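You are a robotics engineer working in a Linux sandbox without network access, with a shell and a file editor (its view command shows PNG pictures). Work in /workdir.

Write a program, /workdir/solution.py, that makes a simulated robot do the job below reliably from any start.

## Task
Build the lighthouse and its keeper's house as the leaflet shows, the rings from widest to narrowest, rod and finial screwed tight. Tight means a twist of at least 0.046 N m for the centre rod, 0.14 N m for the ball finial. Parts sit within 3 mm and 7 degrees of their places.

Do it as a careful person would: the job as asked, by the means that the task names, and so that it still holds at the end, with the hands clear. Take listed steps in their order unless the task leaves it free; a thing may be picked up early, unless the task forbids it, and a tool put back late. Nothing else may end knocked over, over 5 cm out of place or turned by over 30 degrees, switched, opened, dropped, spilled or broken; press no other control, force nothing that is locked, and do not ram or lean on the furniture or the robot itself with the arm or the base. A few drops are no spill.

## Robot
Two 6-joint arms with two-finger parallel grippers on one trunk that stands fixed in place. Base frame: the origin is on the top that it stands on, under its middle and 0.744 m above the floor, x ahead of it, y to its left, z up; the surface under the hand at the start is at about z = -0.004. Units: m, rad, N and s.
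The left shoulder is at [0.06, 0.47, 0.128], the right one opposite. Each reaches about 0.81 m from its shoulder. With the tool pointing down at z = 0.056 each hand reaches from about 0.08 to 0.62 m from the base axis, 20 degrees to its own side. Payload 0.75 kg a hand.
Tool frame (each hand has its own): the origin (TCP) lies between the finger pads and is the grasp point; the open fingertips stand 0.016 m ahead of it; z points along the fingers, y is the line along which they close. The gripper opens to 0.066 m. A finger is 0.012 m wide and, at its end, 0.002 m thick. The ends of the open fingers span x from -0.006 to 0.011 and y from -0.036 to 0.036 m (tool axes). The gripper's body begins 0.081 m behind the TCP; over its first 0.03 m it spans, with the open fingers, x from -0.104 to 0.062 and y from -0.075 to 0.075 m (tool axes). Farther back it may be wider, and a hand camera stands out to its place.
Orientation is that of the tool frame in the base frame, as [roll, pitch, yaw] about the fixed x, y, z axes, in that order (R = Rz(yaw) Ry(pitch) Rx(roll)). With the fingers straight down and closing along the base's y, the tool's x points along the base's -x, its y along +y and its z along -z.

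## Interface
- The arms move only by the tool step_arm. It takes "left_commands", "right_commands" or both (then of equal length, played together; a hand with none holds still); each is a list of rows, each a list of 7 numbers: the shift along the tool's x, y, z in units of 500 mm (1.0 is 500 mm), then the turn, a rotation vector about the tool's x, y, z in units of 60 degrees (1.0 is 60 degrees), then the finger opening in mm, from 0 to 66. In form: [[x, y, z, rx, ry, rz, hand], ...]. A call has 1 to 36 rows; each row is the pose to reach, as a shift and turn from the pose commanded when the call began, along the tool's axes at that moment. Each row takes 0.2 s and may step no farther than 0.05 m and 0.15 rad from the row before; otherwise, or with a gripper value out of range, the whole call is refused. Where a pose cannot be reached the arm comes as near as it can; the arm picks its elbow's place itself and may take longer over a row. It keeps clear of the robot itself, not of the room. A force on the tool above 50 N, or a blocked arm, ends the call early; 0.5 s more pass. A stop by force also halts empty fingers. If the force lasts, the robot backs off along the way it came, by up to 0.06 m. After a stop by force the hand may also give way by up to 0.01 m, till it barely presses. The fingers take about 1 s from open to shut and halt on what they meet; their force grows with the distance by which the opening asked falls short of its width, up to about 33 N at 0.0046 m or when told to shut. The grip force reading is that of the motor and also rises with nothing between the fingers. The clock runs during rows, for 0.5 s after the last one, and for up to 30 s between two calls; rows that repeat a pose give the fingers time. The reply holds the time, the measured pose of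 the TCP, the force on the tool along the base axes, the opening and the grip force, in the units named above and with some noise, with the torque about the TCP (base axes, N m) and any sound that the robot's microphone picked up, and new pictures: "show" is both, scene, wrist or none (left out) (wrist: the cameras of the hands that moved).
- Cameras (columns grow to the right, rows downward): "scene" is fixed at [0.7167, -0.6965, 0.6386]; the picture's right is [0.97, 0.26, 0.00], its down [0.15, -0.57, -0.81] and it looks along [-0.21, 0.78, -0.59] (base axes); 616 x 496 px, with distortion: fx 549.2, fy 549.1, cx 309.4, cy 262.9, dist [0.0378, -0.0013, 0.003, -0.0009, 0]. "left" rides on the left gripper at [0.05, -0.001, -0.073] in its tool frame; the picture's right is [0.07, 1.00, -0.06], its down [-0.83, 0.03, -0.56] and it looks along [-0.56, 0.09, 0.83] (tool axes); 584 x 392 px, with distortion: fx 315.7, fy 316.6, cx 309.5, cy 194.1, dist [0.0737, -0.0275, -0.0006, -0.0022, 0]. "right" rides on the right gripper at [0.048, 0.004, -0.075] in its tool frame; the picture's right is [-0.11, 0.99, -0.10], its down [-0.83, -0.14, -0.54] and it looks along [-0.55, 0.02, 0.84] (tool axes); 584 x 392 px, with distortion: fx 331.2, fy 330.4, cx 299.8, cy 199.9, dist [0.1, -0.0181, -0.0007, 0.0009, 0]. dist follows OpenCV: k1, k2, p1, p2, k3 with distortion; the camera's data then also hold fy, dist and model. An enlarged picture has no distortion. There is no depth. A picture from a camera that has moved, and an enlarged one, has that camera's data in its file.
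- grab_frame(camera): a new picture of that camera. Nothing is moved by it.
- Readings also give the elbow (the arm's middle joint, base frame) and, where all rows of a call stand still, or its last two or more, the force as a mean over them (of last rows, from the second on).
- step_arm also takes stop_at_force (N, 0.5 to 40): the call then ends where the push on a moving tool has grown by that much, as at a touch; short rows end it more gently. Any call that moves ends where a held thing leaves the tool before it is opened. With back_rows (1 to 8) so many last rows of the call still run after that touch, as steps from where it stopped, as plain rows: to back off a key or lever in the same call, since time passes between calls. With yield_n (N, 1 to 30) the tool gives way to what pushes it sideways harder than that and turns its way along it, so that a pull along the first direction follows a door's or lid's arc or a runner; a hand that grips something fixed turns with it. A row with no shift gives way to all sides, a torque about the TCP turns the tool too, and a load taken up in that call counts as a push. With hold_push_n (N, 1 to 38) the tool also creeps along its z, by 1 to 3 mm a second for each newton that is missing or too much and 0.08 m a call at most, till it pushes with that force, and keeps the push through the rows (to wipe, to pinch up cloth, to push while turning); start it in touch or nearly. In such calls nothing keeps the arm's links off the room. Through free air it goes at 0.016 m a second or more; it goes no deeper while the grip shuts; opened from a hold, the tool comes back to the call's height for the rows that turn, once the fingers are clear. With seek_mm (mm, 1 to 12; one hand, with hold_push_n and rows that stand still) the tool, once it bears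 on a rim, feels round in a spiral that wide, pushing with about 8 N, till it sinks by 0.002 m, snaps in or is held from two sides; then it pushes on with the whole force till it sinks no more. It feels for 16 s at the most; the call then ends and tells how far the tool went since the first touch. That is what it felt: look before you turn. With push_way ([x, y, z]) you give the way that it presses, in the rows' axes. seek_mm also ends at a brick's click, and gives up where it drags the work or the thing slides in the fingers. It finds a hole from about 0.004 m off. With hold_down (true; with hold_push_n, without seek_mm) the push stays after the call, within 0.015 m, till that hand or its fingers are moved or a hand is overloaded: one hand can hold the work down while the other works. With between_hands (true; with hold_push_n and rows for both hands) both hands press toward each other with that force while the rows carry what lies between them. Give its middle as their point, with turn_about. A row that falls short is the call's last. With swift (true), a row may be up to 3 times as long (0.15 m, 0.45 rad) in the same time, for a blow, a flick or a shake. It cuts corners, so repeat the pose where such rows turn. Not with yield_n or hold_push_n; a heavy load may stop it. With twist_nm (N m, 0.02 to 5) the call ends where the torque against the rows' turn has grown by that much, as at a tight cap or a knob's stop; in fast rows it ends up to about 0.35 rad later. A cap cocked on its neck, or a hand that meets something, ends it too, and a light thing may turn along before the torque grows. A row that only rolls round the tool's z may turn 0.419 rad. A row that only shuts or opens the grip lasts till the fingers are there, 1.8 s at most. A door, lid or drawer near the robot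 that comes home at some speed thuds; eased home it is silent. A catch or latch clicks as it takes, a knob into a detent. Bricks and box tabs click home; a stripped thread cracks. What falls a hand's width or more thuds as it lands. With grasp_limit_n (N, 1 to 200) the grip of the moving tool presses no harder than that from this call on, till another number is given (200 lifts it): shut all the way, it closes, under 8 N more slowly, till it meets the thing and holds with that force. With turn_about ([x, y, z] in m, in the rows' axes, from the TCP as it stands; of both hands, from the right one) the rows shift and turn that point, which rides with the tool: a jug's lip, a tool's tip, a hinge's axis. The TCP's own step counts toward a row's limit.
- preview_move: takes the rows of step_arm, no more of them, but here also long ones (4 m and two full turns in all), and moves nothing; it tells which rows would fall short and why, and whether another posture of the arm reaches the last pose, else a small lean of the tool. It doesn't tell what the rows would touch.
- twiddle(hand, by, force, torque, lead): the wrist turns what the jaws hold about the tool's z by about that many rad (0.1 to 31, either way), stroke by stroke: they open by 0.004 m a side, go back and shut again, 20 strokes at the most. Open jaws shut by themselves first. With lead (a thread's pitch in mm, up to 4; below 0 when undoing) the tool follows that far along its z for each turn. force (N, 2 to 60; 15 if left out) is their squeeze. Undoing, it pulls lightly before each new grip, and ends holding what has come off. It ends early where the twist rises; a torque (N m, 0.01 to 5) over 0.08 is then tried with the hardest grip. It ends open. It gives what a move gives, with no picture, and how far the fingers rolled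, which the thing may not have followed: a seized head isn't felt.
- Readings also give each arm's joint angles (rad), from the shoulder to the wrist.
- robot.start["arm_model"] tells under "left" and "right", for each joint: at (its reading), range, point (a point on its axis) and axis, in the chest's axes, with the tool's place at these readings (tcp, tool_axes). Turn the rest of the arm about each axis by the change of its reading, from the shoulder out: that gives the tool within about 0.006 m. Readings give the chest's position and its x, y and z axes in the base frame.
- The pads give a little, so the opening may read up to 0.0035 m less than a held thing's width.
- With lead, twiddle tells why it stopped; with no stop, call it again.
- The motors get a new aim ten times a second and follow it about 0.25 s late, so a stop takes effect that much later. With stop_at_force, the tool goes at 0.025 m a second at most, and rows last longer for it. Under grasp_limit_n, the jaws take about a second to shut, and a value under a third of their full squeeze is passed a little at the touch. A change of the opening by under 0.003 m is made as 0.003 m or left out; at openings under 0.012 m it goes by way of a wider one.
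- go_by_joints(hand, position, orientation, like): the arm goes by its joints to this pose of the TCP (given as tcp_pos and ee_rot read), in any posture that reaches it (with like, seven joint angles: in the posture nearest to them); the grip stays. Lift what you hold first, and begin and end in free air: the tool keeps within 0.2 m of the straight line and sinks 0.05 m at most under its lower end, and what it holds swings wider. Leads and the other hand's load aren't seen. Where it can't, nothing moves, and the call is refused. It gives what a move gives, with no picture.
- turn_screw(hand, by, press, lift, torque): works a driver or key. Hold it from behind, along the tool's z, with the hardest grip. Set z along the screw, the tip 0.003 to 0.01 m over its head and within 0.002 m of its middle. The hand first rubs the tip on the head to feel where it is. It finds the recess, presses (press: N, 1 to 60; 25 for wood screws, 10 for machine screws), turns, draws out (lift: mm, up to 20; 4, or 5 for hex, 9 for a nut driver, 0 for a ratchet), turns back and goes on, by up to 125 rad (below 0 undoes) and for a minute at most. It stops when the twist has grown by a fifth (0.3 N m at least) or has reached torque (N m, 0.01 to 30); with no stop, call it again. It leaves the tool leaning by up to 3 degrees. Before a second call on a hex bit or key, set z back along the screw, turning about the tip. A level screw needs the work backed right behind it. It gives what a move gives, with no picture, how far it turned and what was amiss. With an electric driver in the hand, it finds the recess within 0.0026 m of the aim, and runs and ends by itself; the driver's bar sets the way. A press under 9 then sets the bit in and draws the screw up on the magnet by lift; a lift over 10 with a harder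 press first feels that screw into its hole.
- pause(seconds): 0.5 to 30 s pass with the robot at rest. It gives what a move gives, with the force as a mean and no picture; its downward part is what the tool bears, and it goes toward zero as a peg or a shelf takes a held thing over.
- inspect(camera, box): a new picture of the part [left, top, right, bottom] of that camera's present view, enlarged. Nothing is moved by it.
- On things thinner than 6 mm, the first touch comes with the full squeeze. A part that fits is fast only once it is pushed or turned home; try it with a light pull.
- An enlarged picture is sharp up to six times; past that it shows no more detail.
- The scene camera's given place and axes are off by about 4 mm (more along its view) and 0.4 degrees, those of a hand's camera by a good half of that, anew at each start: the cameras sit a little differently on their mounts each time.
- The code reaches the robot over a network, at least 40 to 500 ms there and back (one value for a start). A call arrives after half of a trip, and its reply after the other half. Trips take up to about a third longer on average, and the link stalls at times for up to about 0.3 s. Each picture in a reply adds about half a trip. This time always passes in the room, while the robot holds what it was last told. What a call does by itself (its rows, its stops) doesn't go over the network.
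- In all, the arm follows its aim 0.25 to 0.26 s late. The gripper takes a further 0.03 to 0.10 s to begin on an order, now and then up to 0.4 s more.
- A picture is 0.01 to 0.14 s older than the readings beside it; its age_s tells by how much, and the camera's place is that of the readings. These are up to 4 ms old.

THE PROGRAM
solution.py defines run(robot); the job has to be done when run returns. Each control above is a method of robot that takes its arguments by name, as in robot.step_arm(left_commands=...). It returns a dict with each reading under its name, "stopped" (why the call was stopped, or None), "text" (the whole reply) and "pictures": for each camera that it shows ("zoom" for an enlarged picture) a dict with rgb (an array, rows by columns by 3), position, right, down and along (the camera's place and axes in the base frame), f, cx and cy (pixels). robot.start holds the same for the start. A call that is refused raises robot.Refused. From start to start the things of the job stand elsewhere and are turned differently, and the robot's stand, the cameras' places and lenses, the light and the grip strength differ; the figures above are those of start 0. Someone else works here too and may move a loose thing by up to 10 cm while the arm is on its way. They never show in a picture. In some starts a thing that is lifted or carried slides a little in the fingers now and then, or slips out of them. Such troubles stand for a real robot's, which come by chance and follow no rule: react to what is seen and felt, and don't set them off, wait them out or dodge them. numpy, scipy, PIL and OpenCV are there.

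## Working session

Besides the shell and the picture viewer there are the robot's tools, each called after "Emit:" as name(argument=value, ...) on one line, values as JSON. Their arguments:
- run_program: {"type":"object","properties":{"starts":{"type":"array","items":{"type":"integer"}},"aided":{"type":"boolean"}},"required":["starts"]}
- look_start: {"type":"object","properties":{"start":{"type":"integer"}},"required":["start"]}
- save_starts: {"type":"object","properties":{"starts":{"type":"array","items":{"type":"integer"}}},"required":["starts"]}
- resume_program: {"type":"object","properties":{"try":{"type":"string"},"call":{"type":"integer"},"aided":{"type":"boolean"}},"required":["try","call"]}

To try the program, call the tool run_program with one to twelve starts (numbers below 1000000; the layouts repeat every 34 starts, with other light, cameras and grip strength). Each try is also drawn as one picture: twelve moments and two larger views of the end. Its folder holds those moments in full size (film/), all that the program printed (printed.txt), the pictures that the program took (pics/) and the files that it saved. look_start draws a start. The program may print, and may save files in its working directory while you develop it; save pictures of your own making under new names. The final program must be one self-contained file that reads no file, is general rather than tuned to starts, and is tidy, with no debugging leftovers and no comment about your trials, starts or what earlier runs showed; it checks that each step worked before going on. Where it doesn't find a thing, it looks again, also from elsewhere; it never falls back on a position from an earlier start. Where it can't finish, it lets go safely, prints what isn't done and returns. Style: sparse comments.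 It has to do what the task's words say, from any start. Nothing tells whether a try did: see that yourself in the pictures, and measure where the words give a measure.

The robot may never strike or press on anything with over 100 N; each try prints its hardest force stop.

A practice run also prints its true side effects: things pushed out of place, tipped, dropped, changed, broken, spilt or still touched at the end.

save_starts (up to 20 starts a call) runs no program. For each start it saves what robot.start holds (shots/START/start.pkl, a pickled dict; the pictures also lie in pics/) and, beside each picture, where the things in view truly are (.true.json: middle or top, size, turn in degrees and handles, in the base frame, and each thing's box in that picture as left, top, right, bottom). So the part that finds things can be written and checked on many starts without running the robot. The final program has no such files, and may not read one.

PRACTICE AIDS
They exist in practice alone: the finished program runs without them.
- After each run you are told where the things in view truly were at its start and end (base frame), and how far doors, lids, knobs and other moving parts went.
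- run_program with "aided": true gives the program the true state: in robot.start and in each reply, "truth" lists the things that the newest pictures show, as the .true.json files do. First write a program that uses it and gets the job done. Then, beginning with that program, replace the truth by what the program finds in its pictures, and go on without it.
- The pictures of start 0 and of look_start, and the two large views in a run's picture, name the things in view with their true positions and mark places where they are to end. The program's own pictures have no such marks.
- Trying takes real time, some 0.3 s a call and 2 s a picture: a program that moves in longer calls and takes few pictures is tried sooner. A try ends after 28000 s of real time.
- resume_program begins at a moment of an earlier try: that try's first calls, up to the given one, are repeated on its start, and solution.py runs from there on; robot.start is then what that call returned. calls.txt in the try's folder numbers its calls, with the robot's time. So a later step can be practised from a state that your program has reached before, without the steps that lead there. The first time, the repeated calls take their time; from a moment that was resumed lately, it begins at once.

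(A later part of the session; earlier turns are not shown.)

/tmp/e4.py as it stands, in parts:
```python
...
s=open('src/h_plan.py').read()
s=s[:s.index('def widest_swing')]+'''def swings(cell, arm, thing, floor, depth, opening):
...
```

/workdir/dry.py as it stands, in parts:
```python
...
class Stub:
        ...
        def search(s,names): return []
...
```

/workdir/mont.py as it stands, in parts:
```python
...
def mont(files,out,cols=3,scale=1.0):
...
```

Emit:
run_program(starts=[204,205,206,207,208,209,210,211,212,213,214,215])

```text
start 204: the program ran to its end; ended at 1919 s after 1045 calls; force stops 0; side effects: none; picture: runs/034_start204/film.png
truly, at the start (base frame, m): rock base middle [0.398, 0.112, 0.016], turned 97.0 degrees; tower ring middle [0.375, -0.163, 0.013], turned -51.0 degrees; tower ring middle [0.573, -0.151, 0.013], turned -157.0 degrees; tower ring middle [0.382, 0.258, 0.013], turned 54.0 degrees; tower ring middle [0.574, 0.327, 0.013], turned -168.0 degrees; tower ring middle [0.419, -0.226, 0.013], turned -28.0 degrees; tower ring middle [0.578, 0.197, 0.013], turned 25.0 degrees; tower ring middle [0.542, 0.488, 0.013], turned -9.0 degrees; gallery middle [0.359, -0.249, 0.01], turned -119.0 degrees; beacon lens middle [0.572, 0.112, 0.011], turned 180.0 degrees; lamp glazing middle [0.301, 0.366, 0.016], turned -164.0 degrees; tower roof middle [0.491, -0.298, 0.004], turned -111.0 degrees; keeper house middle [0.304, 0.441, 0.02], turned 170.0 degrees; house roof middle [0.391, -0.08, 0.015], turned 161.0 degrees; chimney middle [0.433, 0.543, 0.006], turned 27.0 degrees; toy spruce middle [0.57, -0.004, 0.03], turned -85.0 degrees
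truly, at the end (base frame, m): rock base middle [0.401, 0.114, 0.016], turned 95.0 degrees; tower ring middle [0.397, 0.167, 0.03], turned -76.0 degrees; tower ring middle [0.397, 0.166, 0.052], turned 175.0 degrees; tower ring middle [0.397, 0.166, 0.075], turned 90.0 degrees; tower ring middle [0.396, 0.167, 0.097], turned -178.0 degrees; tower ring middle [0.396, 0.166, 0.12], turned -17.0 degrees; tower ring middle [0.397, 0.167, 0.142], turned 6.0 degrees; tower ring middle [0.397, 0.166, 0.165], turned -6.0 degrees; gallery middle [0.397, 0.166, 0.184], turned -122.0 degrees; beacon lens middle [0.397, 0.166, 0.195], turned -161.0 degrees; lamp glazing middle [0.397, 0.166, 0.195], turned -118.0 degrees; tower roof middle [0.396, 0.167, 0.218], turned 70.0 degrees; keeper house middle [0.415, 0.083, 0.037], turned 95.0 degrees; house roof middle [0.415, 0.083, 0.062], turned -85.0 degrees; chimney middle [0.416, 0.083, 0.078], turned 26.0 degrees; toy spruce middle [0.38, 0.027, 0.047], turned -29.0 degrees
The spruce is in place, 0.8 mm off.
The house is in place, 0.6 mm off.
The roof is in place, 0.5 mm off.
The chimney is in place, 0.5 mm off.
The rod has had 6.8 turns, the last with twists of [0.08, 0.1, 0.07, 0.03, 0.08, 0.08] N m.
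The rod is in place, 0.6 mm off.
The ring 1 is in place, 1.4 mm off.
Setback: the right arm was stopped on its way
Lost: lost sight of the ring 2
The ring 2 is in place, 0.2 mm off.
The ring 3 is in place, 1.0 mm off.
The ring 4 is in place, 0.8 mm off.
The ring 5 is in place, 0.7 mm off.
The ring 6 is in place, 0.8 mm off.
The ring 7 is in place, 0.9 mm off.
The gallery is in place, 1.2 mm off.
The lens is in place, 1.1 mm off.
The glazing is in place, 0.5 mm off.
The cap is in place, 0.8 mm off.
The finial has had 6.0 turns, the last with twists of [0.01, 0.01, 0.1, 0.22, 0.37, 0.18] N m.
The finial is in place, 0.5 mm off.
The lighthouse and the house are built.

start 205: the program ran to its end; ended at 2476 s after 1037 calls; force stops 0; side effects: none; picture: runs/034_start205/film.png
truly, at the start (base frame, m): rock base middle [0.392, -0.062, 0.013], turned 84.0 degrees; tower ring middle [0.387, -0.499, 0.004], turned -67.0 degrees; tower ring middle [0.296, -0.327, 0.01], turned -112.0 degrees; tower ring middle [0.394, 0.121, 0.01], turned 143.0 degrees; tower ring middle [0.425, 0.323, 0.01], turned -139.0 degrees; tower ring middle [0.574, -0.151, 0.01], turned -69.0 degrees; tower ring middle [0.383, -0.238, 0.01], turned 0.0 degrees; tower ring middle [0.652, 0.103, 0.007], turned 95.0 degrees; gallery middle [0.308, -0.254, 0.007], turned -133.0 degrees; beacon lens middle [0.641, 0.23, 0.009], turned -62.0 degrees; lamp glazing middle [0.337, 0.252, 0.007], turned 69.0 degrees; tower roof middle [0.56, -0.364, 0.006], turned 74.0 degrees; keeper house middle [0.426, 0.227, 0.018], turned 16.0 degrees; house roof middle [0.224, -0.405, 0.009], turned 23.0 degrees; chimney middle [0.551, 0.298, 0.009], turned 55.0 degrees; toy spruce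 middle [0.475, -0.277, 0.027], turned -63.0 degrees
truly, at the end (base frame, m): rock base middle [0.394, -0.059, 0.013], turned 83.0 degrees; tower ring middle [0.401, -0.006, 0.027], turned 172.0 degrees; tower ring middle [0.4, -0.006, 0.05], turned -138.0 degrees; tower ring middle [0.4, -0.006, 0.072], turned 175.0 degrees; tower ring middle [0.401, -0.006, 0.095], turned -101.0 degrees; tower ring middle [0.4, -0.006, 0.118], turned -14.0 degrees; tower ring middle [0.4, -0.006, 0.14], turned -70.0 degrees; tower ring middle [0.4, -0.006, 0.163], turned 34.0 degrees; gallery middle [0.4, -0.006, 0.183], turned 158.0 degrees; beacon lens middle [0.4, -0.006, 0.194], turned -64.0 degrees; lamp glazing middle [0.4, -0.006, 0.194], turned 151.0 degrees; tower roof middle [0.4, -0.006, 0.217], turned 121.0 degrees; keeper house middle [0.401, -0.092, 0.035], turned -97.0 degrees; house roof middle [0.402, -0.092, 0.06], turned -97.0 degrees; chimney middle [0.402, -0.092, 0.076], turned 54.0 degrees; toy spruce middle [0.355, -0.14, 0.044], turned -168.0 degrees
The spruce is in place, 0.4 mm off.
The house is in place, 0.4 mm off.
The roof is in place, 0.3 mm off.
The chimney is in place, 0.5 mm off.
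The rod has had 7.4 turns, the last with twists of [-0.02, -0.02, 0.17, 0.16, 0.15] N m.
The rod is in place, 0.6 mm off.
The ring 1 is in place, 1.1 mm off.
The ring 2 is in place, 0.3 mm off.
The ring 3 is in place, 0.4 mm off.
The ring 4 is in place, 0.8 mm off.
The ring 5 is in place, 1.1 mm off.
The ring 6 is in place, 1.2 mm off.
The ring 7 is in place, 0.9 mm off.
The gallery is in place, 1.3 mm off.
The lens is in place, 0.9 mm off.
The glazing is in place, 0.7 mm off.
The cap is in place, 0.5 mm off.
The finial has had 7.2 turns, the last with twists of [0.07, 0.15, 0.31, 0.42] N m.
The finial is in place, 1.4 mm off.
The lighthouse and the house are built.

start 206: the program ran to its end; ended at 2011 s after 1083 calls; force stops 0; side effects: none; picture: runs/034_start206/film.png
truly, at the start (base frame, m): rock base middle [0.398, -0.092, 0.019], turned 76.0 degrees; tower ring middle [0.342, -0.358, 0.016], turned 115.0 degrees; tower ring middle [0.356, -0.265, 0.016], turned 25.0 degrees; tower ring middle [0.503, -0.485, 0.016], turned 12.0 degrees; tower ring middle [0.613, 0.021, 0.016], turned 165.0 degrees; tower ring middle [0.586, -0.125, 0.016], turned 164.0 degrees; tower ring middle [0.405, -0.297, 0.016], turned -141.0 degrees; tower ring middle [0.562, -0.292, 0.016], turned 79.0 degrees; gallery middle [0.359, 0.05, 0.013], turned -52.0 degrees; beacon lens middle [0.545, 0.247, 0.014], turned -121.0 degrees; lamp glazing middle [0.387, 0.166, 0.019], turned -55.0 degrees; tower roof middle [0.257, -0.523, 0.007], turned -101.0 degrees; keeper house middle [0.301, 0.135, 0.018], turned -175.0 degrees; house roof middle [0.258, -0.383, 0.016], turned 164.0 degrees; chimney middle [0.506, -0.044, 0.014], turned 122.0 degrees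; toy spruce middle [0.39, -0.537, 0.027], turned 152.0 degrees
truly, at the end (base frame, m): rock base middle [0.392, -0.091, 0.019], turned 76.0 degrees; tower ring middle [0.406, -0.041, 0.033], turned 166.0 degrees; tower ring middle [0.406, -0.04, 0.055], turned -115.0 degrees; tower ring middle [0.406, -0.04, 0.078], turned 133.0 degrees; tower ring middle [0.405, -0.04, 0.1], turned 120.0 degrees; tower ring middle [0.405, -0.041, 0.123], turned -169.0 degrees; tower ring middle [0.405, -0.04, 0.145], turned -42.0 degrees; tower ring middle [0.405, -0.041, 0.168], turned 167.0 degrees; gallery middle [0.405, -0.04, 0.187], turned 12.0 degrees; beacon lens middle [0.405, -0.041, 0.198], turned 146.0 degrees; lamp glazing middle [0.405, -0.04, 0.198], turned -147.0 degrees; tower roof middle [0.405, -0.04, 0.221], turned 85.0 degrees; keeper house middle [0.395, -0.125, 0.04], turned -104.0 degrees; house roof middle [0.395, -0.126, 0.065], turned -104.0 degrees; chimney middle [0.394, -0.126, 0.081], turned 53.0 degrees; toy spruce middle [0.344, -0.167, 0.05], turned -121.0 degrees
The spruce is in place, 0.4 mm off.
The house is in place, 0.3 mm off.
The roof is in place, 0.4 mm off.
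The chimney is in place, 0.1 mm off.
The rod has had 6.1 turns, the last with twists of [0.02, 0.08, 0.18, 0.14] N m.
The rod is in place, 0.9 mm off.
The ring 1 is in place, 1.2 mm off.
The ring 2 is in place, 1.0 mm off.
The ring 3 is in place, 0.6 mm off.
The ring 4 is in place, 0.9 mm off.
The ring 5 is in place, 0.5 mm off.
The ring 6 is in place, 1.1 mm off.
The ring 7 is in place, 0.8 mm off.
The gallery is in place, 1.0 mm off.
The lens is in place, 0.9 mm off.
The glazing is in place, 0.6 mm off.
The cap is in place, 0.5 mm off.
The finial has had 6.2 turns, the last with twists of [0.1, 0.13, 0.25, 0.35] N m.
The finial is in place, 0.8 mm off.
The lighthouse and the house are built.

start 207: the program ran to its end; ended at 1876 s after 1012 calls; force stops 0; side effects: none; picture: runs/034_start207/film.png
truly, at the start (base frame, m): rock base middle [0.446, 0.102, 0.013], turned 113.0 degrees; tower ring middle [0.397, 0.245, 0.01], turned 14.0 degrees; tower ring middle [0.584, -0.213, 0.01], turned 82.0 degrees; tower ring middle [0.512, 0.431, 0.01], turned -75.0 degrees; tower ring middle [0.489, -0.261, 0.01], turned 138.0 degrees; tower ring middle [0.535, -0.057, 0.01], turned -128.0 degrees; tower ring middle [0.341, 0.405, 0.01], turned 140.0 degrees; tower ring middle [0.662, 0.05, 0.01], turned -163.0 degrees; gallery middle [0.424, -0.051, 0.007], turned 37.0 degrees; beacon lens middle [0.656, 0.237, 0.003], turned -74.0 degrees; lamp glazing middle [0.646, 0.096, 0.013], turned 23.0 degrees; tower roof middle [0.456, -0.33, 0.001], turned 22.0 degrees; keeper house middle [0.295, 0.323, 0.012], turned -42.0 degrees; house roof middle [0.394, -0.226, 0.007], turned -113.0 degrees; chimney middle [0.452, 0.335, 0.008],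 turned 158.0 degrees; toy spruce middle [0.676, -0.238, 0.027], turned -65.0 degrees
truly, at the end (base frame, m): rock base middle [0.445, 0.123, 0.013], turned 124.0 degrees; tower ring middle [0.415, 0.167, 0.027], turned 81.0 degrees; tower ring middle [0.415, 0.167, 0.05], turned 85.0 degrees; tower ring middle [0.415, 0.167, 0.072], turned -131.0 degrees; tower ring middle [0.415, 0.167, 0.095], turned -169.0 degrees; tower ring middle [0.415, 0.167, 0.118], turned -174.0 degrees; tower ring middle [0.416, 0.167, 0.14], turned 37.0 degrees; tower ring middle [0.415, 0.167, 0.163], turned -78.0 degrees; gallery middle [0.415, 0.166, 0.183], turned 27.0 degrees; beacon lens middle [0.415, 0.166, 0.194], turned -94.0 degrees; lamp glazing middle [0.415, 0.166, 0.194], turned 64.0 degrees; tower roof middle [0.415, 0.166, 0.217], turned -155.0 degrees; keeper house middle [0.473, 0.103, 0.034], turned -56.0 degrees; house roof middle [0.473, 0.103, 0.059], turned -56.0 degrees; chimney middle [0.472, 0.103, 0.076], turned 64.0 degrees; toy spruce middle [0.47, 0.036, 0.044], turned -13.0 degrees
The spruce is in place, 0.4 mm off.
The house is in place, 0.7 mm off.
The roof is in place, 0.5 mm off.
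The chimney is in place, 0.4 mm off.
The rod has had 5.9 turns, the last with twists of [0.06, 0.24, 0.18] N m.
The rod is in place, 0.8 mm off.
The ring 1 is in place, 0.4 mm off.
The ring 2 is in place, 0.6 mm off.
The ring 3 is in place, 0.9 mm off.
The ring 4 is in place, 0.5 mm off.
The ring 5 is in place, 0.8 mm off.
The ring 6 is in place, 1.1 mm off.
The ring 7 is in place, 0.9 mm off.
The gallery is in place, 0.8 mm off.
The lens is in place, 1.1 mm off.
The glazing is in place, 1.5 mm off.
The cap is in place, 0.7 mm off.
Setback: the left arm was stopped on its way
Lost: lost sight of the finial
Setback: the left arm was stopped on its way
The finial has had 5.5 turns, the last with twists of [0.32, 0.41] N m.
The finial is in place, 1.9 mm off.
The lighthouse and the house are built.

start 208: the program ran to its end; ended at 2155 s after 1070 calls; force stops 0; side effects: none; picture: runs/034_start208/film.png
truly, at the start (base frame, m): rock base middle [0.429, -0.05, 0.012], turned 79.0 degrees; tower ring middle [0.441, 0.122, 0.009], turned -100.0 degrees; tower ring middle [0.415, -0.379, 0.009], turned 153.0 degrees; tower ring middle [0.504, -0.23, 0.009], turned 99.0 degrees; tower ring middle [0.654, 0.013, 0.009], turned 109.0 degrees; tower ring middle [0.459, -0.426, 0.009], turned 139.0 degrees; tower ring middle [0.618, -0.263, 0.009], turned 94.0 degrees; tower ring middle [0.488, 0.239, 0.009], turned -19.0 degrees; gallery middle [0.407, -0.259, 0.006], turned 127.0 degrees; beacon lens middle [0.489, 0.168, 0.007], turned 145.0 degrees; lamp glazing middle [0.394, 0.19, 0.012], turned -23.0 degrees; tower roof middle [0.515, -0.309, 0.006], turned -86.0 degrees; keeper house middle [0.358, 0.255, 0.014], turned 5.0 degrees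; house roof middle [0.311, -0.412, 0.009], turned -17.0 degrees; chimney middle [0.553, 0.003, 0.007], turned 172.0 degrees; toy spruce middle [0.629, -0.312, 0.027], turned -10.0 degrees
truly, at the end (base frame, m): rock base middle [0.452, -0.052, 0.012], turned 67.0 degrees; tower ring middle [0.474, -0.001, 0.027], turned -67.0 degrees; tower ring middle [0.474, 0.0, 0.05], turned 170.0 degrees; tower ring middle [0.473, -0.001, 0.074], turned 44.0 degrees; tower ring middle [0.473, -0.001, 0.097], turned 128.0 degrees; tower ring middle [0.474, -0.001, 0.121], turned 85.0 degrees; tower ring middle [0.474, 0.0, 0.144], turned 77.0 degrees; tower ring middle [0.474, -0.001, 0.168], turned -146.0 degrees; gallery middle [0.473, -0.001, 0.188], turned 49.0 degrees; beacon lens middle [0.473, -0.001, 0.2], turned -172.0 degrees; lamp glazing middle [0.472, -0.001, 0.2], turned 42.0 degrees; tower roof middle [0.474, -0.001, 0.224], turned -145.0 degrees; keeper house middle [0.45, -0.087, 0.034], turned 67.0 degrees; house roof middle [0.451, -0.087, 0.06], turned -113.0 degrees; chimney middle [0.451, -0.087, 0.077], turned 150.0 degrees; toy spruce middle [0.39, -0.122, 0.044], turned 21.0 degrees
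The spruce is in place, 0.8 mm off.
The house is in place, 0.8 mm off.
The roof is in place, 0.7 mm off.
The chimney is in place, 0.4 mm off.
The rod has had 6.7 turns, the last with twists of [0.22, 0.21] N m.
The rod is in place, 1.0 mm off.
The ring 1 is in place, 0.5 mm off.
The ring 2 is in place, 0.7 mm off.
The ring 3 is in place, 0.7 mm off.
The ring 4 is in place, 0.7 mm off.
The ring 5 is in place, 0.7 mm off.
The ring 6 is in place, 0.9 mm off.
The ring 7 is in place, 0.7 mm off.
The gallery is in place, 0.5 mm off.
The lens is in place, 1.4 mm off.
The glazing is in place, 1.2 mm off.
The cap is in place, 0.5 mm off.
The finial has had 7.0 turns, the last with twists of [0.31, 0.54] N m.
The finial is in place, 1.1 mm off.
The lighthouse and the house are built.

start 209: the program ran to its end; ended at 2209 s after 1045 calls; force stops 0; side effects: none; picture: runs/034_start209/film.png
truly, at the start (base frame, m): rock base middle [0.442, -0.03, 0.016], turned 101.0 degrees; tower ring middle [0.496, -0.185, 0.013], turned 137.0 degrees; tower ring middle [0.402, -0.212, 0.013], turned 123.0 degrees; tower ring middle [0.395, 0.17, 0.013], turned -147.0 degrees; tower ring middle [0.555, 0.235, 0.013], turned 124.0 degrees; tower ring middle [0.523, -0.243, 0.013], turned 76.0 degrees; tower ring middle [0.668, -0.249, 0.011], turned -170.0 degrees; tower ring middle [0.594, 0.352, 0.013], turned -178.0 degrees; gallery middle [0.4, -0.298, 0.01], turned -44.0 degrees; beacon lens middle [0.48, 0.353, 0.012], turned 152.0 degrees; lamp glazing middle [0.296, 0.315, 0.01], turned -146.0 degrees; tower roof middle [0.561, -0.392, 0.01], turned -150.0 degrees; keeper house middle [0.366, 0.237, 0.021], turned -94.0 degrees; house roof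 middle [0.335, -0.384, 0.01], turned -177.0 degrees; chimney middle [0.614, 0.04, 0.012], turned -20.0 degrees; toy spruce middle [0.631, -0.115, 0.031], turned -128.0 degrees
truly, at the end (base frame, m): rock base middle [0.446, -0.015, 0.016], turned 97.0 degrees; tower ring middle [0.439, 0.041, 0.031], turned 134.0 degrees; tower ring middle [0.439, 0.04, 0.055], turned 161.0 degrees; tower ring middle [0.439, 0.04, 0.079], turned 152.0 degrees; tower ring middle [0.439, 0.04, 0.103], turned 80.0 degrees; tower ring middle [0.439, 0.04, 0.127], turned 30.0 degrees; tower ring middle [0.439, 0.041, 0.151], turned -134.0 degrees; tower ring middle [0.44, 0.04, 0.175], turned 85.0 degrees; gallery middle [0.439, 0.04, 0.196], turned -85.0 degrees; beacon lens middle [0.439, 0.04, 0.207], turned 30.0 degrees; lamp glazing middle [0.439, 0.04, 0.208], turned 90.0 degrees; tower roof middle [0.44, 0.041, 0.232], turned -169.0 degrees; keeper house middle [0.463, -0.048, 0.039], turned -83.0 degrees; house roof middle [0.462, -0.048, 0.066], turned 97.0 degrees; chimney middle [0.462, -0.049, 0.083], turned -57.0 degrees; toy spruce middle [0.428, -0.109, 0.049], turned -67.0 degrees
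The spruce is in place, 0.5 mm off.
The house is in place, 0.6 mm off.
The roof is in place, 0.6 mm off.
The chimney is in place, 1.0 mm off.
The rod has had 6.6 turns, the last with twists of [0.44] N m.
The rod is in place, 0.7 mm off.
The ring 1 is in place, 1.2 mm off.
The ring 2 is in place, 0.4 mm off.
The ring 3 is in place, 0.9 mm off.
The ring 4 is in place, 0.7 mm off.
The ring 5 is in place, 0.7 mm off.
The ring 6 is in place, 1.0 mm off.
The ring 7 is in place, 0.9 mm off.
Lost: lost sight of the gallery
The gallery is in place, 0.7 mm off.
The lens is in place, 1.2 mm off.
The glazing is in place, 0.9 mm off.
The cap is in place, 0.5 mm off.
The finial has had 7.3 turns, the last with twists of [0.41, 0.52] N m.
The finial is in place, 1.1 mm off.
The lighthouse and the house are built.

start 210: the program ran to its end; ended at 2034 s after 1065 calls; force stops 0; side effects: none; picture: runs/034_start210/film.png
truly, at the start (base frame, m): rock base middle [0.427, -0.028, 0.016], turned 118.0 degrees; tower ring middle [0.478, -0.405, 0.013], turned -12.0 degrees; tower ring middle [0.59, -0.182, 0.013], turned -124.0 degrees; tower ring middle [0.431, -0.242, 0.013], turned 47.0 degrees; tower ring middle [0.449, 0.125, 0.013], turned 42.0 degrees; tower ring middle [0.64, -0.318, 0.013], turned -167.0 degrees; tower ring middle [0.653, -0.097, 0.013], turned 68.0 degrees; tower ring middle [0.335, 0.196, 0.013], turned 167.0 degrees; gallery middle [0.379, -0.353, 0.004], turned -164.0 degrees; beacon lens middle [0.434, 0.401, 0.005], turned 130.0 degrees; lamp glazing middle [0.562, 0.3, 0.016], turned -18.0 degrees; tower roof middle [0.694, -0.281, 0.01], turned -77.0 degrees; keeper house middle [0.378, 0.328, 0.02], turned -98.0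 degrees; house roof middle [0.366, 0.125, 0.015], turned 95.0 degrees; chimney middle [0.593, 0.223, 0.011], turned 32.0 degrees; toy spruce middle [0.542, -0.274, 0.03], turned -70.0 degrees
truly, at the end (base frame, m): rock base middle [0.425, -0.022, 0.016], turned 119.0 degrees; tower ring middle [0.398, 0.024, 0.03], turned -1.0 degrees; tower ring middle [0.399, 0.025, 0.053], turned -102.0 degrees; tower ring middle [0.398, 0.025, 0.076], turned 9.0 degrees; tower ring middle [0.399, 0.025, 0.099], turned 89.0 degrees; tower ring middle [0.399, 0.025, 0.122], turned -155.0 degrees; tower ring middle [0.399, 0.025, 0.145], turned 106.0 degrees; tower ring middle [0.398, 0.025, 0.168], turned -123.0 degrees; gallery middle [0.398, 0.025, 0.188], turned 147.0 degrees; beacon lens middle [0.398, 0.025, 0.2], turned 8.0 degrees; lamp glazing middle [0.398, 0.025, 0.2], turned -91.0 degrees; tower roof middle [0.398, 0.025, 0.223], turned -11.0 degrees; keeper house middle [0.451, -0.045, 0.038], turned -61.0 degrees; house roof middle [0.451, -0.045, 0.063], turned 119.0 degrees; chimney middle [0.451, -0.045, 0.079], turned -30.0 degrees; toy spruce middle [0.442, -0.113, 0.047], turned -49.0 degrees
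The spruce is in place, 0.2 mm off.
The house is in place, 0.5 mm off.
The roof is in place, 0.7 mm off.
The chimney is in place, 0.5 mm off.
The rod has had 7.6 turns, the last with twists of [0.05, -0.23, 0.07, 0.1, 0.12, 0.07] N m.
The rod is in place, 0.9 mm off.
Setback: the right arm was stopped on its way
Lost: lost sight of the ring 1
The ring 1 is in place, 0.7 mm off.
The ring 2 is in place, 0.6 mm off.
The ring 3 is in place, 0.9 mm off.
The ring 4 is in place, 0.8 mm off.
The ring 5 is in place, 0.7 mm off.
The ring 6 is in place, 0.9 mm off.
The ring 7 is in place, 0.8 mm off.
The gallery is in place, 1.0 mm off.
The lens is in place, 1.5 mm off.
The glazing is in place, 1.3 mm off.
The cap is in place, 0.4 mm off.
The finial has had 7.4 turns, the last with twists of [0.26, 0.36] N m.
The finial is in place, 1.3 mm off.
The lighthouse and the house are built.

start 211: the program ran to its end; ended at 1939 s after 970 calls; force stops 0; side effects: none; picture: runs/034_start211/film.png
truly, at the start (base frame, m): rock base middle [0.414, 0.036, 0.016], turned 92.0 degrees; tower ring middle [0.526, -0.08, 0.013], turned -15.0 degrees; tower ring middle [0.576, 0.249, 0.013], turned -147.0 degrees; tower ring middle [0.339, -0.312, 0.007], turned -147.0 degrees; tower ring middle [0.643, -0.226, 0.013], turned 38.0 degrees; tower ring middle [0.614, -0.069, 0.013], turned -105.0 degrees; tower ring middle [0.641, -0.134, 0.013], turned -68.0 degrees; tower ring middle [0.268, 0.49, 0.007], turned 180.0 degrees; gallery middle [0.404, -0.181, 0.01], turned 22.0 degrees; beacon lens middle [0.489, 0.379, 0.012], turned 56.0 degrees; lamp glazing middle [0.3, 0.311, 0.016], turned 54.0 degrees; tower roof middle [0.317, 0.216, 0.01], turned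 35.0 degrees; keeper house middle [0.305, 0.421, 0.021], turned 86.0 degrees; house roof middle [0.453, -0.257, 0.016], turned 55.0 degrees; chimney middle [0.394, 0.358, 0.012], turned 144.0 degrees; toy spruce middle [0.499, -0.191, 0.031], turned 66.0 degrees
truly, at the end (base frame, m): rock base middle [0.414, 0.036, 0.016], turned 92.0 degrees; tower ring middle [0.413, 0.091, 0.031], turned -71.0 degrees; tower ring middle [0.412, 0.091, 0.055], turned -20.0 degrees; tower ring middle [0.412, 0.091, 0.079], turned 157.0 degrees; tower ring middle [0.412, 0.091, 0.102], turned 60.0 degrees; tower ring middle [0.413, 0.091, 0.126], turned -73.0 degrees; tower ring middle [0.413, 0.091, 0.15], turned -27.0 degrees; tower ring middle [0.413, 0.091, 0.173], turned 6.0 degrees; gallery middle [0.412, 0.091, 0.194], turned -40.0 degrees; beacon lens middle [0.413, 0.091, 0.205], turned -54.0 degrees; lamp glazing middle [0.413, 0.091, 0.206], turned -56.0 degrees; tower roof middle [0.412, 0.091, 0.23], turned -40.0 degrees; keeper house middle [0.427, 0.002, 0.039], turned -88.0 degrees; house roof middle [0.428, 0.002, 0.065], turned 92.0 degrees; chimney middle [0.428, 0.002, 0.082], turned 19.0 degrees; centre rod middle [0.412, 0.091, 0.135], turned 33.0 degrees
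The spruce is in place, 0.4 mm off.
The house is in place, 0.6 mm off.
The roof is in place, 0.7 mm off.
The chimney is in place, 0.4 mm off.
The rod has had 7.5 turns, the last with twists of [0.16, 0.16, 0.08] N m.
The rod is in place, 0.5 mm off.
The ring 1 is in place, 0.8 mm off.
The ring 2 is in place, 0.5 mm off.
The ring 3 is in place, 0.5 mm off.
The ring 4 is in place, 0.9 mm off.
The ring 5 is in place, 0.8 mm off.
The ring 6 is in place, 0.7 mm off.
The ring 7 is in place, 0.9 mm off.
The gallery is in place, 0.7 mm off.
The lens is in place, 0.8 mm off.
The glazing is in place, 0.7 mm off.
The cap is in place, 0.5 mm off.
The finial has had 7.1 turns, the last with twists of [0.0, 0.04, 0.03, 0.11, 0.21, 0.32] N m.
The finial is in place, 0.8 mm off.
The lighthouse and the house are built.

start 212: the program ran to its end; ended at 2213 s after 1101 calls; force stops 0; side effects: none; picture: runs/034_start212/film.png
truly, at the start (base frame, m): rock base middle [0.48, 0.091, 0.017], turned 110.0 degrees; tower ring middle [0.442, 0.242, 0.014], turned -157.0 degrees; tower ring middle [0.562, 0.372, 0.014], turned -77.0 degrees; tower ring middle [0.372, -0.185, 0.008], turned -170.0 degrees; tower ring middle [0.6, -0.101, 0.014], turned -53.0 degrees; tower ring middle [0.65, 0.158, 0.014], turned 45.0 degrees; tower ring middle [0.533, -0.312, 0.014], turned -160.0 degrees; tower ring middle [0.663, 0.244, 0.014], turned -169.0 degrees; gallery middle [0.435, -0.193, 0.011], turned 47.0 degrees; beacon lens middle [0.634, 0.375, 0.013], turned 137.0 degrees; lamp glazing middle [0.349, 0.436, 0.014], turned -5.0 degrees; tower roof middle [0.596, -0.257, 0.011], turned 38.0 degrees; keeper house middle [0.35, 0.355, 0.019], turned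 171.0 degrees; house roof middle [0.422, -0.298, 0.017], turned -40.0 degrees; chimney middle [0.463, 0.407, 0.013], turned 83.0 degrees; toy spruce middle [0.675, -0.192, 0.031], turned 54.0 degrees
truly, at the end (base frame, m): rock base middle [0.484, 0.092, 0.017], turned 110.0 degrees; tower ring middle [0.466, 0.142, 0.031], turned 133.0 degrees; tower ring middle [0.467, 0.143, 0.054], turned -145.0 degrees; tower ring middle [0.466, 0.142, 0.077], turned 150.0 degrees; tower ring middle [0.465, 0.142, 0.1], turned 67.0 degrees; tower ring middle [0.466, 0.142, 0.123], turned 11.0 degrees; tower ring middle [0.466, 0.143, 0.146], turned -88.0 degrees; tower ring middle [0.466, 0.142, 0.169], turned 168.0 degrees; gallery middle [0.466, 0.143, 0.189], turned 89.0 degrees; beacon lens middle [0.466, 0.142, 0.2], turned 147.0 degrees; lamp glazing middle [0.466, 0.143, 0.2], turned -136.0 degrees; tower roof middle [0.466, 0.142, 0.223], turned 122.0 degrees; keeper house middle [0.505, 0.066, 0.039], turned -70.0 degrees; house roof middle [0.505, 0.066, 0.064], turned -71.0 degrees; chimney middle [0.505, 0.066, 0.081], turned -47.0 degrees; toy spruce middle [0.486, 0.001, 0.049], turned 115.0 degrees
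The spruce is in place, 0.4 mm off.
The house is in place, 0.4 mm off.
The roof is in place, 0.4 mm off.
The chimney is in place, 0.2 mm off.
The rod has had 6.5 turns, the last with twists of [0.03, -0.0, -0.01, 0.06, 0.22, 0.18] N m.
The rod is in place, 0.6 mm off.
The ring 1 is in place, 1.0 mm off.
The ring 2 is in place, 0.8 mm off.
The ring 3 is in place, 0.4 mm off.
The ring 4 is in place, 0.7 mm off.
The ring 5 is in place, 0.8 mm off.
The ring 6 is in place, 0.8 mm off.
The ring 7 is in place, 0.8 mm off.
The gallery is in place, 1.0 mm off.
The lens is in place, 1.0 mm off.
The glazing is in place, 0.2 mm off.
The cap is in place, 0.4 mm off.
The finial has had 6.6 turns, the last with twists of [0.06, 0.04, 0.1, 0.18, 0.31, 0.33] N m.
The finial is in place, 1.0 mm off.
The lighthouse and the house are built.

start 213: the program ran to its end; ended at 2143 s after 1042 calls; force stops 0; side effects: none; picture: runs/034_start213/film.png
truly, at the start (base frame, m): rock base middle [0.439, -0.007, 0.013], turned 84.0 degrees; tower ring middle [0.669, -0.22, 0.008], turned -179.0 degrees; tower ring middle [0.448, -0.182, 0.01], turned -20.0 degrees; tower ring middle [0.429, 0.152, 0.01], turned 10.0 degrees; tower ring middle [0.537, -0.288, 0.01], turned 48.0 degrees; tower ring middle [0.513, 0.26, 0.01], turned 39.0 degrees; tower ring middle [0.623, 0.073, 0.01], turned -115.0 degrees; tower ring middle [0.543, 0.105, 0.01], turned 125.0 degrees; gallery middle [0.391, -0.25, 0.007], turned -103.0 degrees; beacon lens middle [0.617, 0.271, 0.008], turned 164.0 degrees; lamp glazing middle [0.323, 0.245, 0.01], turned -37.0 degrees; tower roof middle [0.565, -0.369, 0.007], turned 45.0 degrees; keeper house middle [0.371, 0.315, 0.018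], turned -113.0 degrees; house roof middle [0.458, -0.37, 0.012], turned -16.0 degrees; chimney middle [0.463, 0.378, 0.008], turned -72.0 degrees; toy spruce middle [0.493, -0.445, 0.028], turned -169.0 degrees
truly, at the end (base frame, m): rock base middle [0.437, -0.004, 0.013], turned 84.0 degrees; tower ring middle [0.444, 0.052, 0.028], turned -141.0 degrees; tower ring middle [0.443, 0.052, 0.052], turned -90.0 degrees; tower ring middle [0.444, 0.051, 0.076], turned 49.0 degrees; tower ring middle [0.444, 0.052, 0.099], turned 63.0 degrees; tower ring middle [0.443, 0.052, 0.123], turned 50.0 degrees; tower ring middle [0.444, 0.052, 0.147], turned -141.0 degrees; tower ring middle [0.443, 0.052, 0.171], turned 148.0 degrees; gallery middle [0.443, 0.052, 0.192], turned -161.0 degrees; beacon lens middle [0.443, 0.052, 0.203], turned 102.0 degrees; lamp glazing middle [0.443, 0.051, 0.204], turned 60.0 degrees; tower roof middle [0.444, 0.052, 0.228], turned 41.0 degrees; keeper house middle [0.445, -0.039, 0.036], turned -96.0 degrees; house roof middle [0.445, -0.039, 0.062], turned -96.0 degrees; chimney middle [0.444, -0.039, 0.079], turned -180.0 degrees; toy spruce middle [0.398, -0.09, 0.046], turned 119.0 degrees
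The spruce is in place, 0.4 mm off.
The house is in place, 0.9 mm off.
The roof is in place, 0.6 mm off.
The chimney is in place, 0.4 mm off.
The rod has had 7.1 turns, the last with twists of [0.08, 0.1, 0.1, 0.06, 0.02, 0.09] N m.
The rod is in place, 1.8 mm off.
The ring 1 is in place, 0.6 mm off.
The ring 2 is in place, 0.8 mm off.
The ring 3 is in place, 0.6 mm off.
The ring 4 is in place, 0.5 mm off.
The ring 5 is in place, 0.7 mm off.
The ring 6 is in place, 0.8 mm off.
The ring 7 is in place, 0.7 mm off.
The gallery is in place, 0.8 mm off.
The lens is in place, 1.1 mm off.
The glazing is in place, 0.3 mm off.
The cap is in place, 0.5 mm off.
The finial has had 6.6 turns, the last with twists of [0.07, 0.08, 0.13, 0.15, 0.15, 0.19] N m.
The finial is in place, 1.1 mm off.
The lighthouse and the house are built.

start 214: the program ran to its end; ended at 2798 s after 1650 calls; force stops 0; side effects: none; picture: runs/034_start214/film.png
truly, at the start (base frame, m): rock base middle [0.47, -0.039, 0.017], turned 118.0 degrees; tower ring middle [0.499, -0.296, 0.014], turned -100.0 degrees; tower ring middle [0.47, 0.3, 0.014], turned 117.0 degrees; tower ring middle [0.443, -0.212, 0.014], turned 65.0 degrees; tower ring middle [0.675, -0.23, 0.014], turned 75.0 degrees; tower ring middle [0.353, 0.128, 0.014], turned 45.0 degrees; tower ring middle [0.632, 0.023, 0.014], turned 168.0 degrees; tower ring middle [0.329, 0.211, 0.014], turned -26.0 degrees; gallery middle [0.578, -0.286, 0.012], turned -79.0 degrees; beacon lens middle [0.476, 0.398, 0.013], turned -114.0 degrees; lamp glazing middle [0.589, 0.206, 0.017], turned -151.0 degrees; tower roof middle [0.664, -0.375, 0.012], turned -44.0 degrees; keeper house middle [0.315, 0.294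, 0.022], turned 28.0 degrees; house roof middle [0.414, -0.332, 0.015], turned 167.0 degrees; chimney middle [0.415, 0.25, 0.013], turned 45.0 degrees; toy spruce middle [0.524, -0.412, 0.032], turned -153.0 degrees
truly, at the end (base frame, m): rock base middle [0.465, -0.048, 0.017], turned 121.0 degrees; tower ring middle [0.436, -0.002, 0.032], turned 51.0 degrees; tower ring middle [0.437, -0.002, 0.055], turned 23.0 degrees; tower ring middle [0.436, -0.001, 0.079], turned -16.0 degrees; tower ring middle [0.436, -0.001, 0.102], turned 148.0 degrees; tower ring middle [0.436, -0.001, 0.126], turned 159.0 degrees; tower ring middle [0.437, -0.002, 0.149], turned 109.0 degrees; tower ring middle [0.437, -0.001, 0.173], turned 59.0 degrees; gallery middle [0.437, -0.002, 0.193], turned 3.0 degrees; beacon lens middle [0.437, -0.002, 0.205], turned -81.0 degrees; lamp glazing middle [0.436, -0.001, 0.205], turned 136.0 degrees; tower roof middle [0.437, -0.002, 0.228], turned 45.0 degrees; keeper house middle [0.492, -0.07, 0.04], turned 120.0 degrees; house roof middle [0.492, -0.071, 0.066], turned -61.0 degrees; chimney middle [0.492, -0.071, 0.082], turned -76.0 degrees; toy spruce middle [0.576, -0.172, 0.013], turned -116.0 degrees
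The spruce is in place, 0.8 mm off.
The house is in place, 0.7 mm off.
Setback: the roof sits badly in the hand
The roof is in place, 0.5 mm off.
The chimney is in place, 0.3 mm off.
Lost: lost sight of the rod
Setback: the rod does not go on
Setback: the rod does not go on
Lost: lost sight of the rod
Setback: the rod does not go on
Lost: lost sight of the rod
The rod has had 6.9 turns, the last with twists of [0.08, 0.06, 0.11, 0.08, 0.07] N m.
The rod is in place, 0.5 mm off.
The ring 1 is in place, 0.6 mm off.
The ring 2 is in place, 0.7 mm off.
The ring 3 is in place, 1.3 mm off.
The ring 4 is in place, 0.9 mm off.
The ring 5 is in place, 0.8 mm off.
The ring 6 is in place, 1.2 mm off.
The ring 7 is in place, 0.9 mm off.
The gallery is in place, 1.0 mm off.
The lens is in place, 1.1 mm off.
The glazing is in place, 0.6 mm off.
The cap is in place, 0.6 mm off.
The finial has had 6.6 turns, the last with twists of [0.18, 0.19, 0.31] N m.
The finial is in place, 1.5 mm off.
The lighthouse and the house are built.

start 215: the program ran to its end; ended at 2292 s after 1184 calls; force stops 0; side effects: none; picture: runs/034_start215/film.png
truly, at the start (base frame, m): rock base middle [0.463, -0.058, 0.012], turned 98.0 degrees; tower ring middle [0.662, -0.056, 0.01], turned -177.0 degrees; tower ring middle [0.409, 0.17, 0.01], turned 10.0 degrees; tower ring middle [0.411, -0.234, 0.01], turned 12.0 degrees; tower ring middle [0.55, 0.256, 0.01], turned -170.0 degrees; tower ring middle [0.648, -0.262, 0.01], turned 13.0 degrees; tower ring middle [0.5, -0.418, 0.01], turned -75.0 degrees; tower ring middle [0.649, 0.189, 0.01], turned 141.0 degrees; gallery middle [0.336, -0.371, 0.001], turned 24.0 degrees; beacon lens middle [0.672, 0.01, 0.008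], turned 169.0 degrees; lamp glazing middle [0.391, 0.264, 0.01], turned -124.0 degrees; tower roof middle [0.662, -0.159, 0.007], turned 8.0 degrees; keeper house middle [0.468, 0.252, 0.017], turned -46.0 degrees; house roof middle [0.435, -0.322, 0.012], turned 124.0 degrees; chimney middle [0.648, 0.228, 0.008], turned -26.0 degrees; toy spruce middle [0.631, -0.403, 0.027], turned -161.0 degrees
truly, at the end (base frame, m): rock base middle [0.465, -0.057, 0.012], turned 97.0 degrees; tower ring middle [0.459, -0.005, 0.027], turned -139.0 degrees; tower ring middle [0.46, -0.004, 0.049], turned -36.0 degrees; tower ring middle [0.459, -0.004, 0.072], turned -34.0 degrees; tower ring middle [0.459, -0.004, 0.095], turned 83.0 degrees; tower ring middle [0.459, -0.004, 0.117], turned 25.0 degrees; tower ring middle [0.459, -0.004, 0.14], turned -100.0 degrees; tower ring middle [0.459, -0.004, 0.162], turned 140.0 degrees; gallery middle [0.46, -0.004, 0.182], turned -34.0 degrees; beacon lens middle [0.459, -0.004, 0.193], turned -131.0 degrees; lamp glazing middle [0.459, -0.004, 0.194], turned -28.0 degrees; tower roof middle [0.459, -0.004, 0.216], turned 48.0 degrees; keeper house middle [0.481, -0.087, 0.034], turned -83.0 degrees; house roof middle [0.48, -0.087, 0.059], turned 97.0 degrees; chimney middle [0.48, -0.087, 0.075], turned -13.0 degrees; toy spruce middle [0.447, -0.145, 0.044], turned -98.0 degrees
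The spruce is in place, 0.7 mm off.
The house is in place, 0.4 mm off.
Lost: lost sight of the roof
The roof is in place, 0.5 mm off.
The chimney is in place, 0.4 mm off.
The rod has had 6.9 turns, the last with twists of [0.03, 0.06, 0.1, 0.08, 0.12, 0.09] N m.
The rod is in place, 0.9 mm off.
The ring 1 is in place, 0.9 mm off.
The ring 2 is in place, 1.0 mm off.
The ring 3 is in place, 0.6 mm off.
The ring 4 is in place, 0.6 mm off.
The ring 5 is in place, 0.6 mm off.
The ring 6 is in place, 0.6 mm off.
The ring 7 is in place, 1.0 mm off.
The gallery is in place, 1.1 mm off.
Setback: the left arm was stopped on its way
Setback: no hand can bring the lens to its place
The lens is in place, 1.1 mm off.
The glazing is in place, 0.6 mm off.
The cap is in place, 0.4 mm off.
The finial has had 6.4 turns, the last with twists of [0.19, 0.26, 0.16] N m.
The finial is in place, 0.4 mm off.
The lighthouse and the house are built.
```

View /workdir/runs/034_start214/film.png

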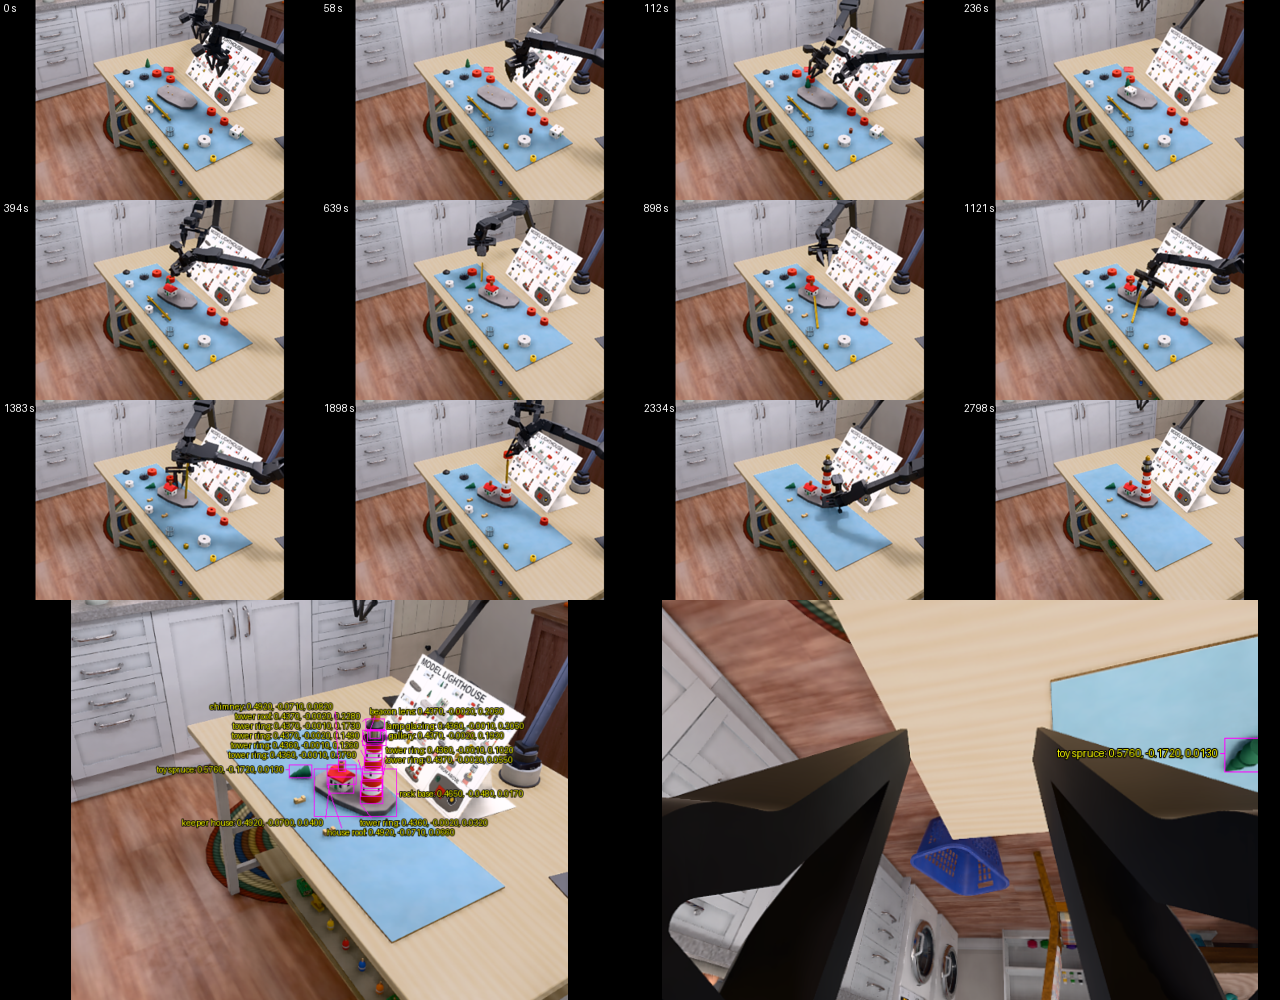

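```bash
cd /workdir; ls runs/034_start214 runs/034_start214/film; ls runs/034_start214/pics | wc -l; ls runs/034_start214/pics | sed -n '1,6p;400,404p'; head -5 runs/034_start214/calls.txt; cat runs/034_start214/pics/$(ls runs/034_start214/pics | grep json | sed -n 200p) | head -c 900; cat mont.py
```

```text
runs/034_start214:
calls.txt
film
film.png
pics
printed.txt
solution.py

runs/034_start214/film:
00_0s.png
01_58s.png
02_112s.png
03_236s.png
04_394s.png
05_639s.png
06_898s.png
07_1121s.png
08_1383s.png
09_1898s.png
10_2334s.png
11_2798s.png
1678
000_left.json
000_left.png
000_right.json
000_right.png
000_scene.json
000_scene.png
1305_zoom.png
1309_zoom.json
1309_zoom.png
130_zoom.json
130_zoom.png
1 1.1 s go_by_joints
2 2.3 s go_by_joints
3 4.4 s go_by_joints
4 6.5 s go_by_joints
5 6.5 s inspect
{"position": [0.4134, 0.0846, 0.2568], "right": [0.977, 0.1753, -0.1219], "down": [0.1306, -0.0392, 0.9907], "along": [0.1689, -0.9837, -0.0612], "f": 346.1, "cx": 305.7, "cy": 187.1, "age_s": 0.095}import sys
from PIL import Image, ImageDraw
def mont(files,out,cols=3,scale=1.0):
    ims=[Image.open(f).convert('RGB') for f in files]
    if scale!=1: ims=[i.resize((int(i.width*scale),int(i.height*scale)),Image.LANCZOS) for i in ims]
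    w=max(i.width for i in ims);h=max(i.height for i in ims)
    rows=(len(ims)+cols-1)//cols
    W=Image.new('RGB',(w*cols,h*rows))
    for k,i in enumerate(ims):
        W.paste(i,((k%cols)*w,(k//cols)*h))
        ImageDraw.Draw(W).text(((k%cols)*w+2,(k//cols)*h+2),files[k].split('/')[-1][:-4],fill=(255,0,255))
    W.save(out)
if __name__=='__main__':
    mont(sys.argv[4:],sys.argv[1],int(sys.argv[2]),float(sys.argv[3]))
```

```bash
cd /workdir; cat > strip.py <<'E'
# strip.py RUN from to [cols scale step] -> v/s.png
import sys,glob,re
from mont import mont
r=glob.glob(f'runs/{sys.argv[1]}*')[0];a,b=int(sys.argv[2]),int(sys.argv[3])
F=sorted((int(re.search(r'/(\d+)_zoom',f).group(1)),f) for f in glob.glob(r+'/pics/*_zoom.png'))
F=[f for n,f in F if a<=n<=b][::int(sys.argv[6]) if len(sys.argv)>6 else 1];print(len(F))
mont(F,'v/s.png',int(sys.argv[4]) if len(sys.argv)>4 else 6,float(sys.argv[5]) if len(sys.argv)>5 else .4)
E
awk '$2>380 && $2<660 {printf "%s:%d%s ", $1,$2,substr($4,1,1)}' runs/034_start214/calls.txt; ls runs/034_start214/pics | grep png | wc -l; grep -c inspect runs/034_start214/calls.txt
```

```text
220:387s 221:389s 222:389i 223:394s 224:394i 225:394i 226:394i 227:398s 228:398i 229:398i 230:398i 231:400s 232:400i 233:400i 234:400i 235:402s 236:402i 237:402i 238:402i 239:404s 240:406s 241:406i 242:406i 243:407i 244:409s 245:409i 246:409i 247:410i 248:411s 249:414s 250:414i 251:414i 252:414i 253:432s 254:436s 255:436i 256:438s 257:438i 258:440s 259:440i 260:441s 261:442i 262:443s 263:444s 264:446s 265:446i 266:454s 267:456s 268:456i 269:462s 270:462i 271:464s 272:464i 273:466s 274:466i 275:467s 276:467i 277:469s 278:471s 279:471i 280:471i 281:471i 282:473s 283:477s 284:484s 285:486s 286:491s 287:491i 288:491i 289:491i 290:491i 291:491i 292:491i 293:491i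 294:491i 295:492i 296:509s 297:509i 298:511s 299:511i 300:513s 301:513i 302:515s 303:517s 304:517i 305:525s 306:527s 307:527i 308:533s 309:533i 310:533i 311:535s 312:535i 313:536i 314:537s 315:537i 316:538i 317:539s 318:539i 319:539i 320:541s 321:541i 322:541i 323:542s 324:542i 325:543i 326:544s 327:545i 328:545i 329:546s 330:548s 331:548i 332:548i 333:550s 334:550i 335:550i 336:552s 337:552i 338:552i 339:554s 340:554i 341:554i 342:556s 343:556i 344:556i 345:558s 346:558i 347:558i 348:560s 349:561s 350:561i 351:561i 352:563s 353:563i 354:563i 355:565s 356:565i 357:565i 358:567s 359:567i 360:567i 361:569s 362:569i 363:569i 364:572s 365:572i 366:572i 367:574s 368:575s 369:575i 370:576i 371:577s 372:577i 373:578i 374:579s 375:579i 376:579i 377:581s 378:581i 379:581i 380:583s 381:583i 382:583i 383:585s 384:585i 385:585i 386:587s 387:589s 388:589i 389:589i 390:590s 391:590i 392:591i 393:592s 394:592i 395:592i 396:594s 397:594i 398:594i 399:596s 400:596i 401:596i 402:598s 403:598i 404:598i 405:600s 406:603s 407:605s 408:613s 409:613i 410:615s 411:615i 412:618s 413:620s 414:621s 415:623s 416:626s 417:626i 418:626i 419:629s 420:638s 421:641s 422:641i 423:643s 424:643i 425:645s 426:645i 427:646s 428:647i 429:648s 430:650s 431:652s 432:652i 839
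836
```

```bash
cd /workdir; python3 strip.py 034_start214 250 335 7 .36
```

```text
46
```

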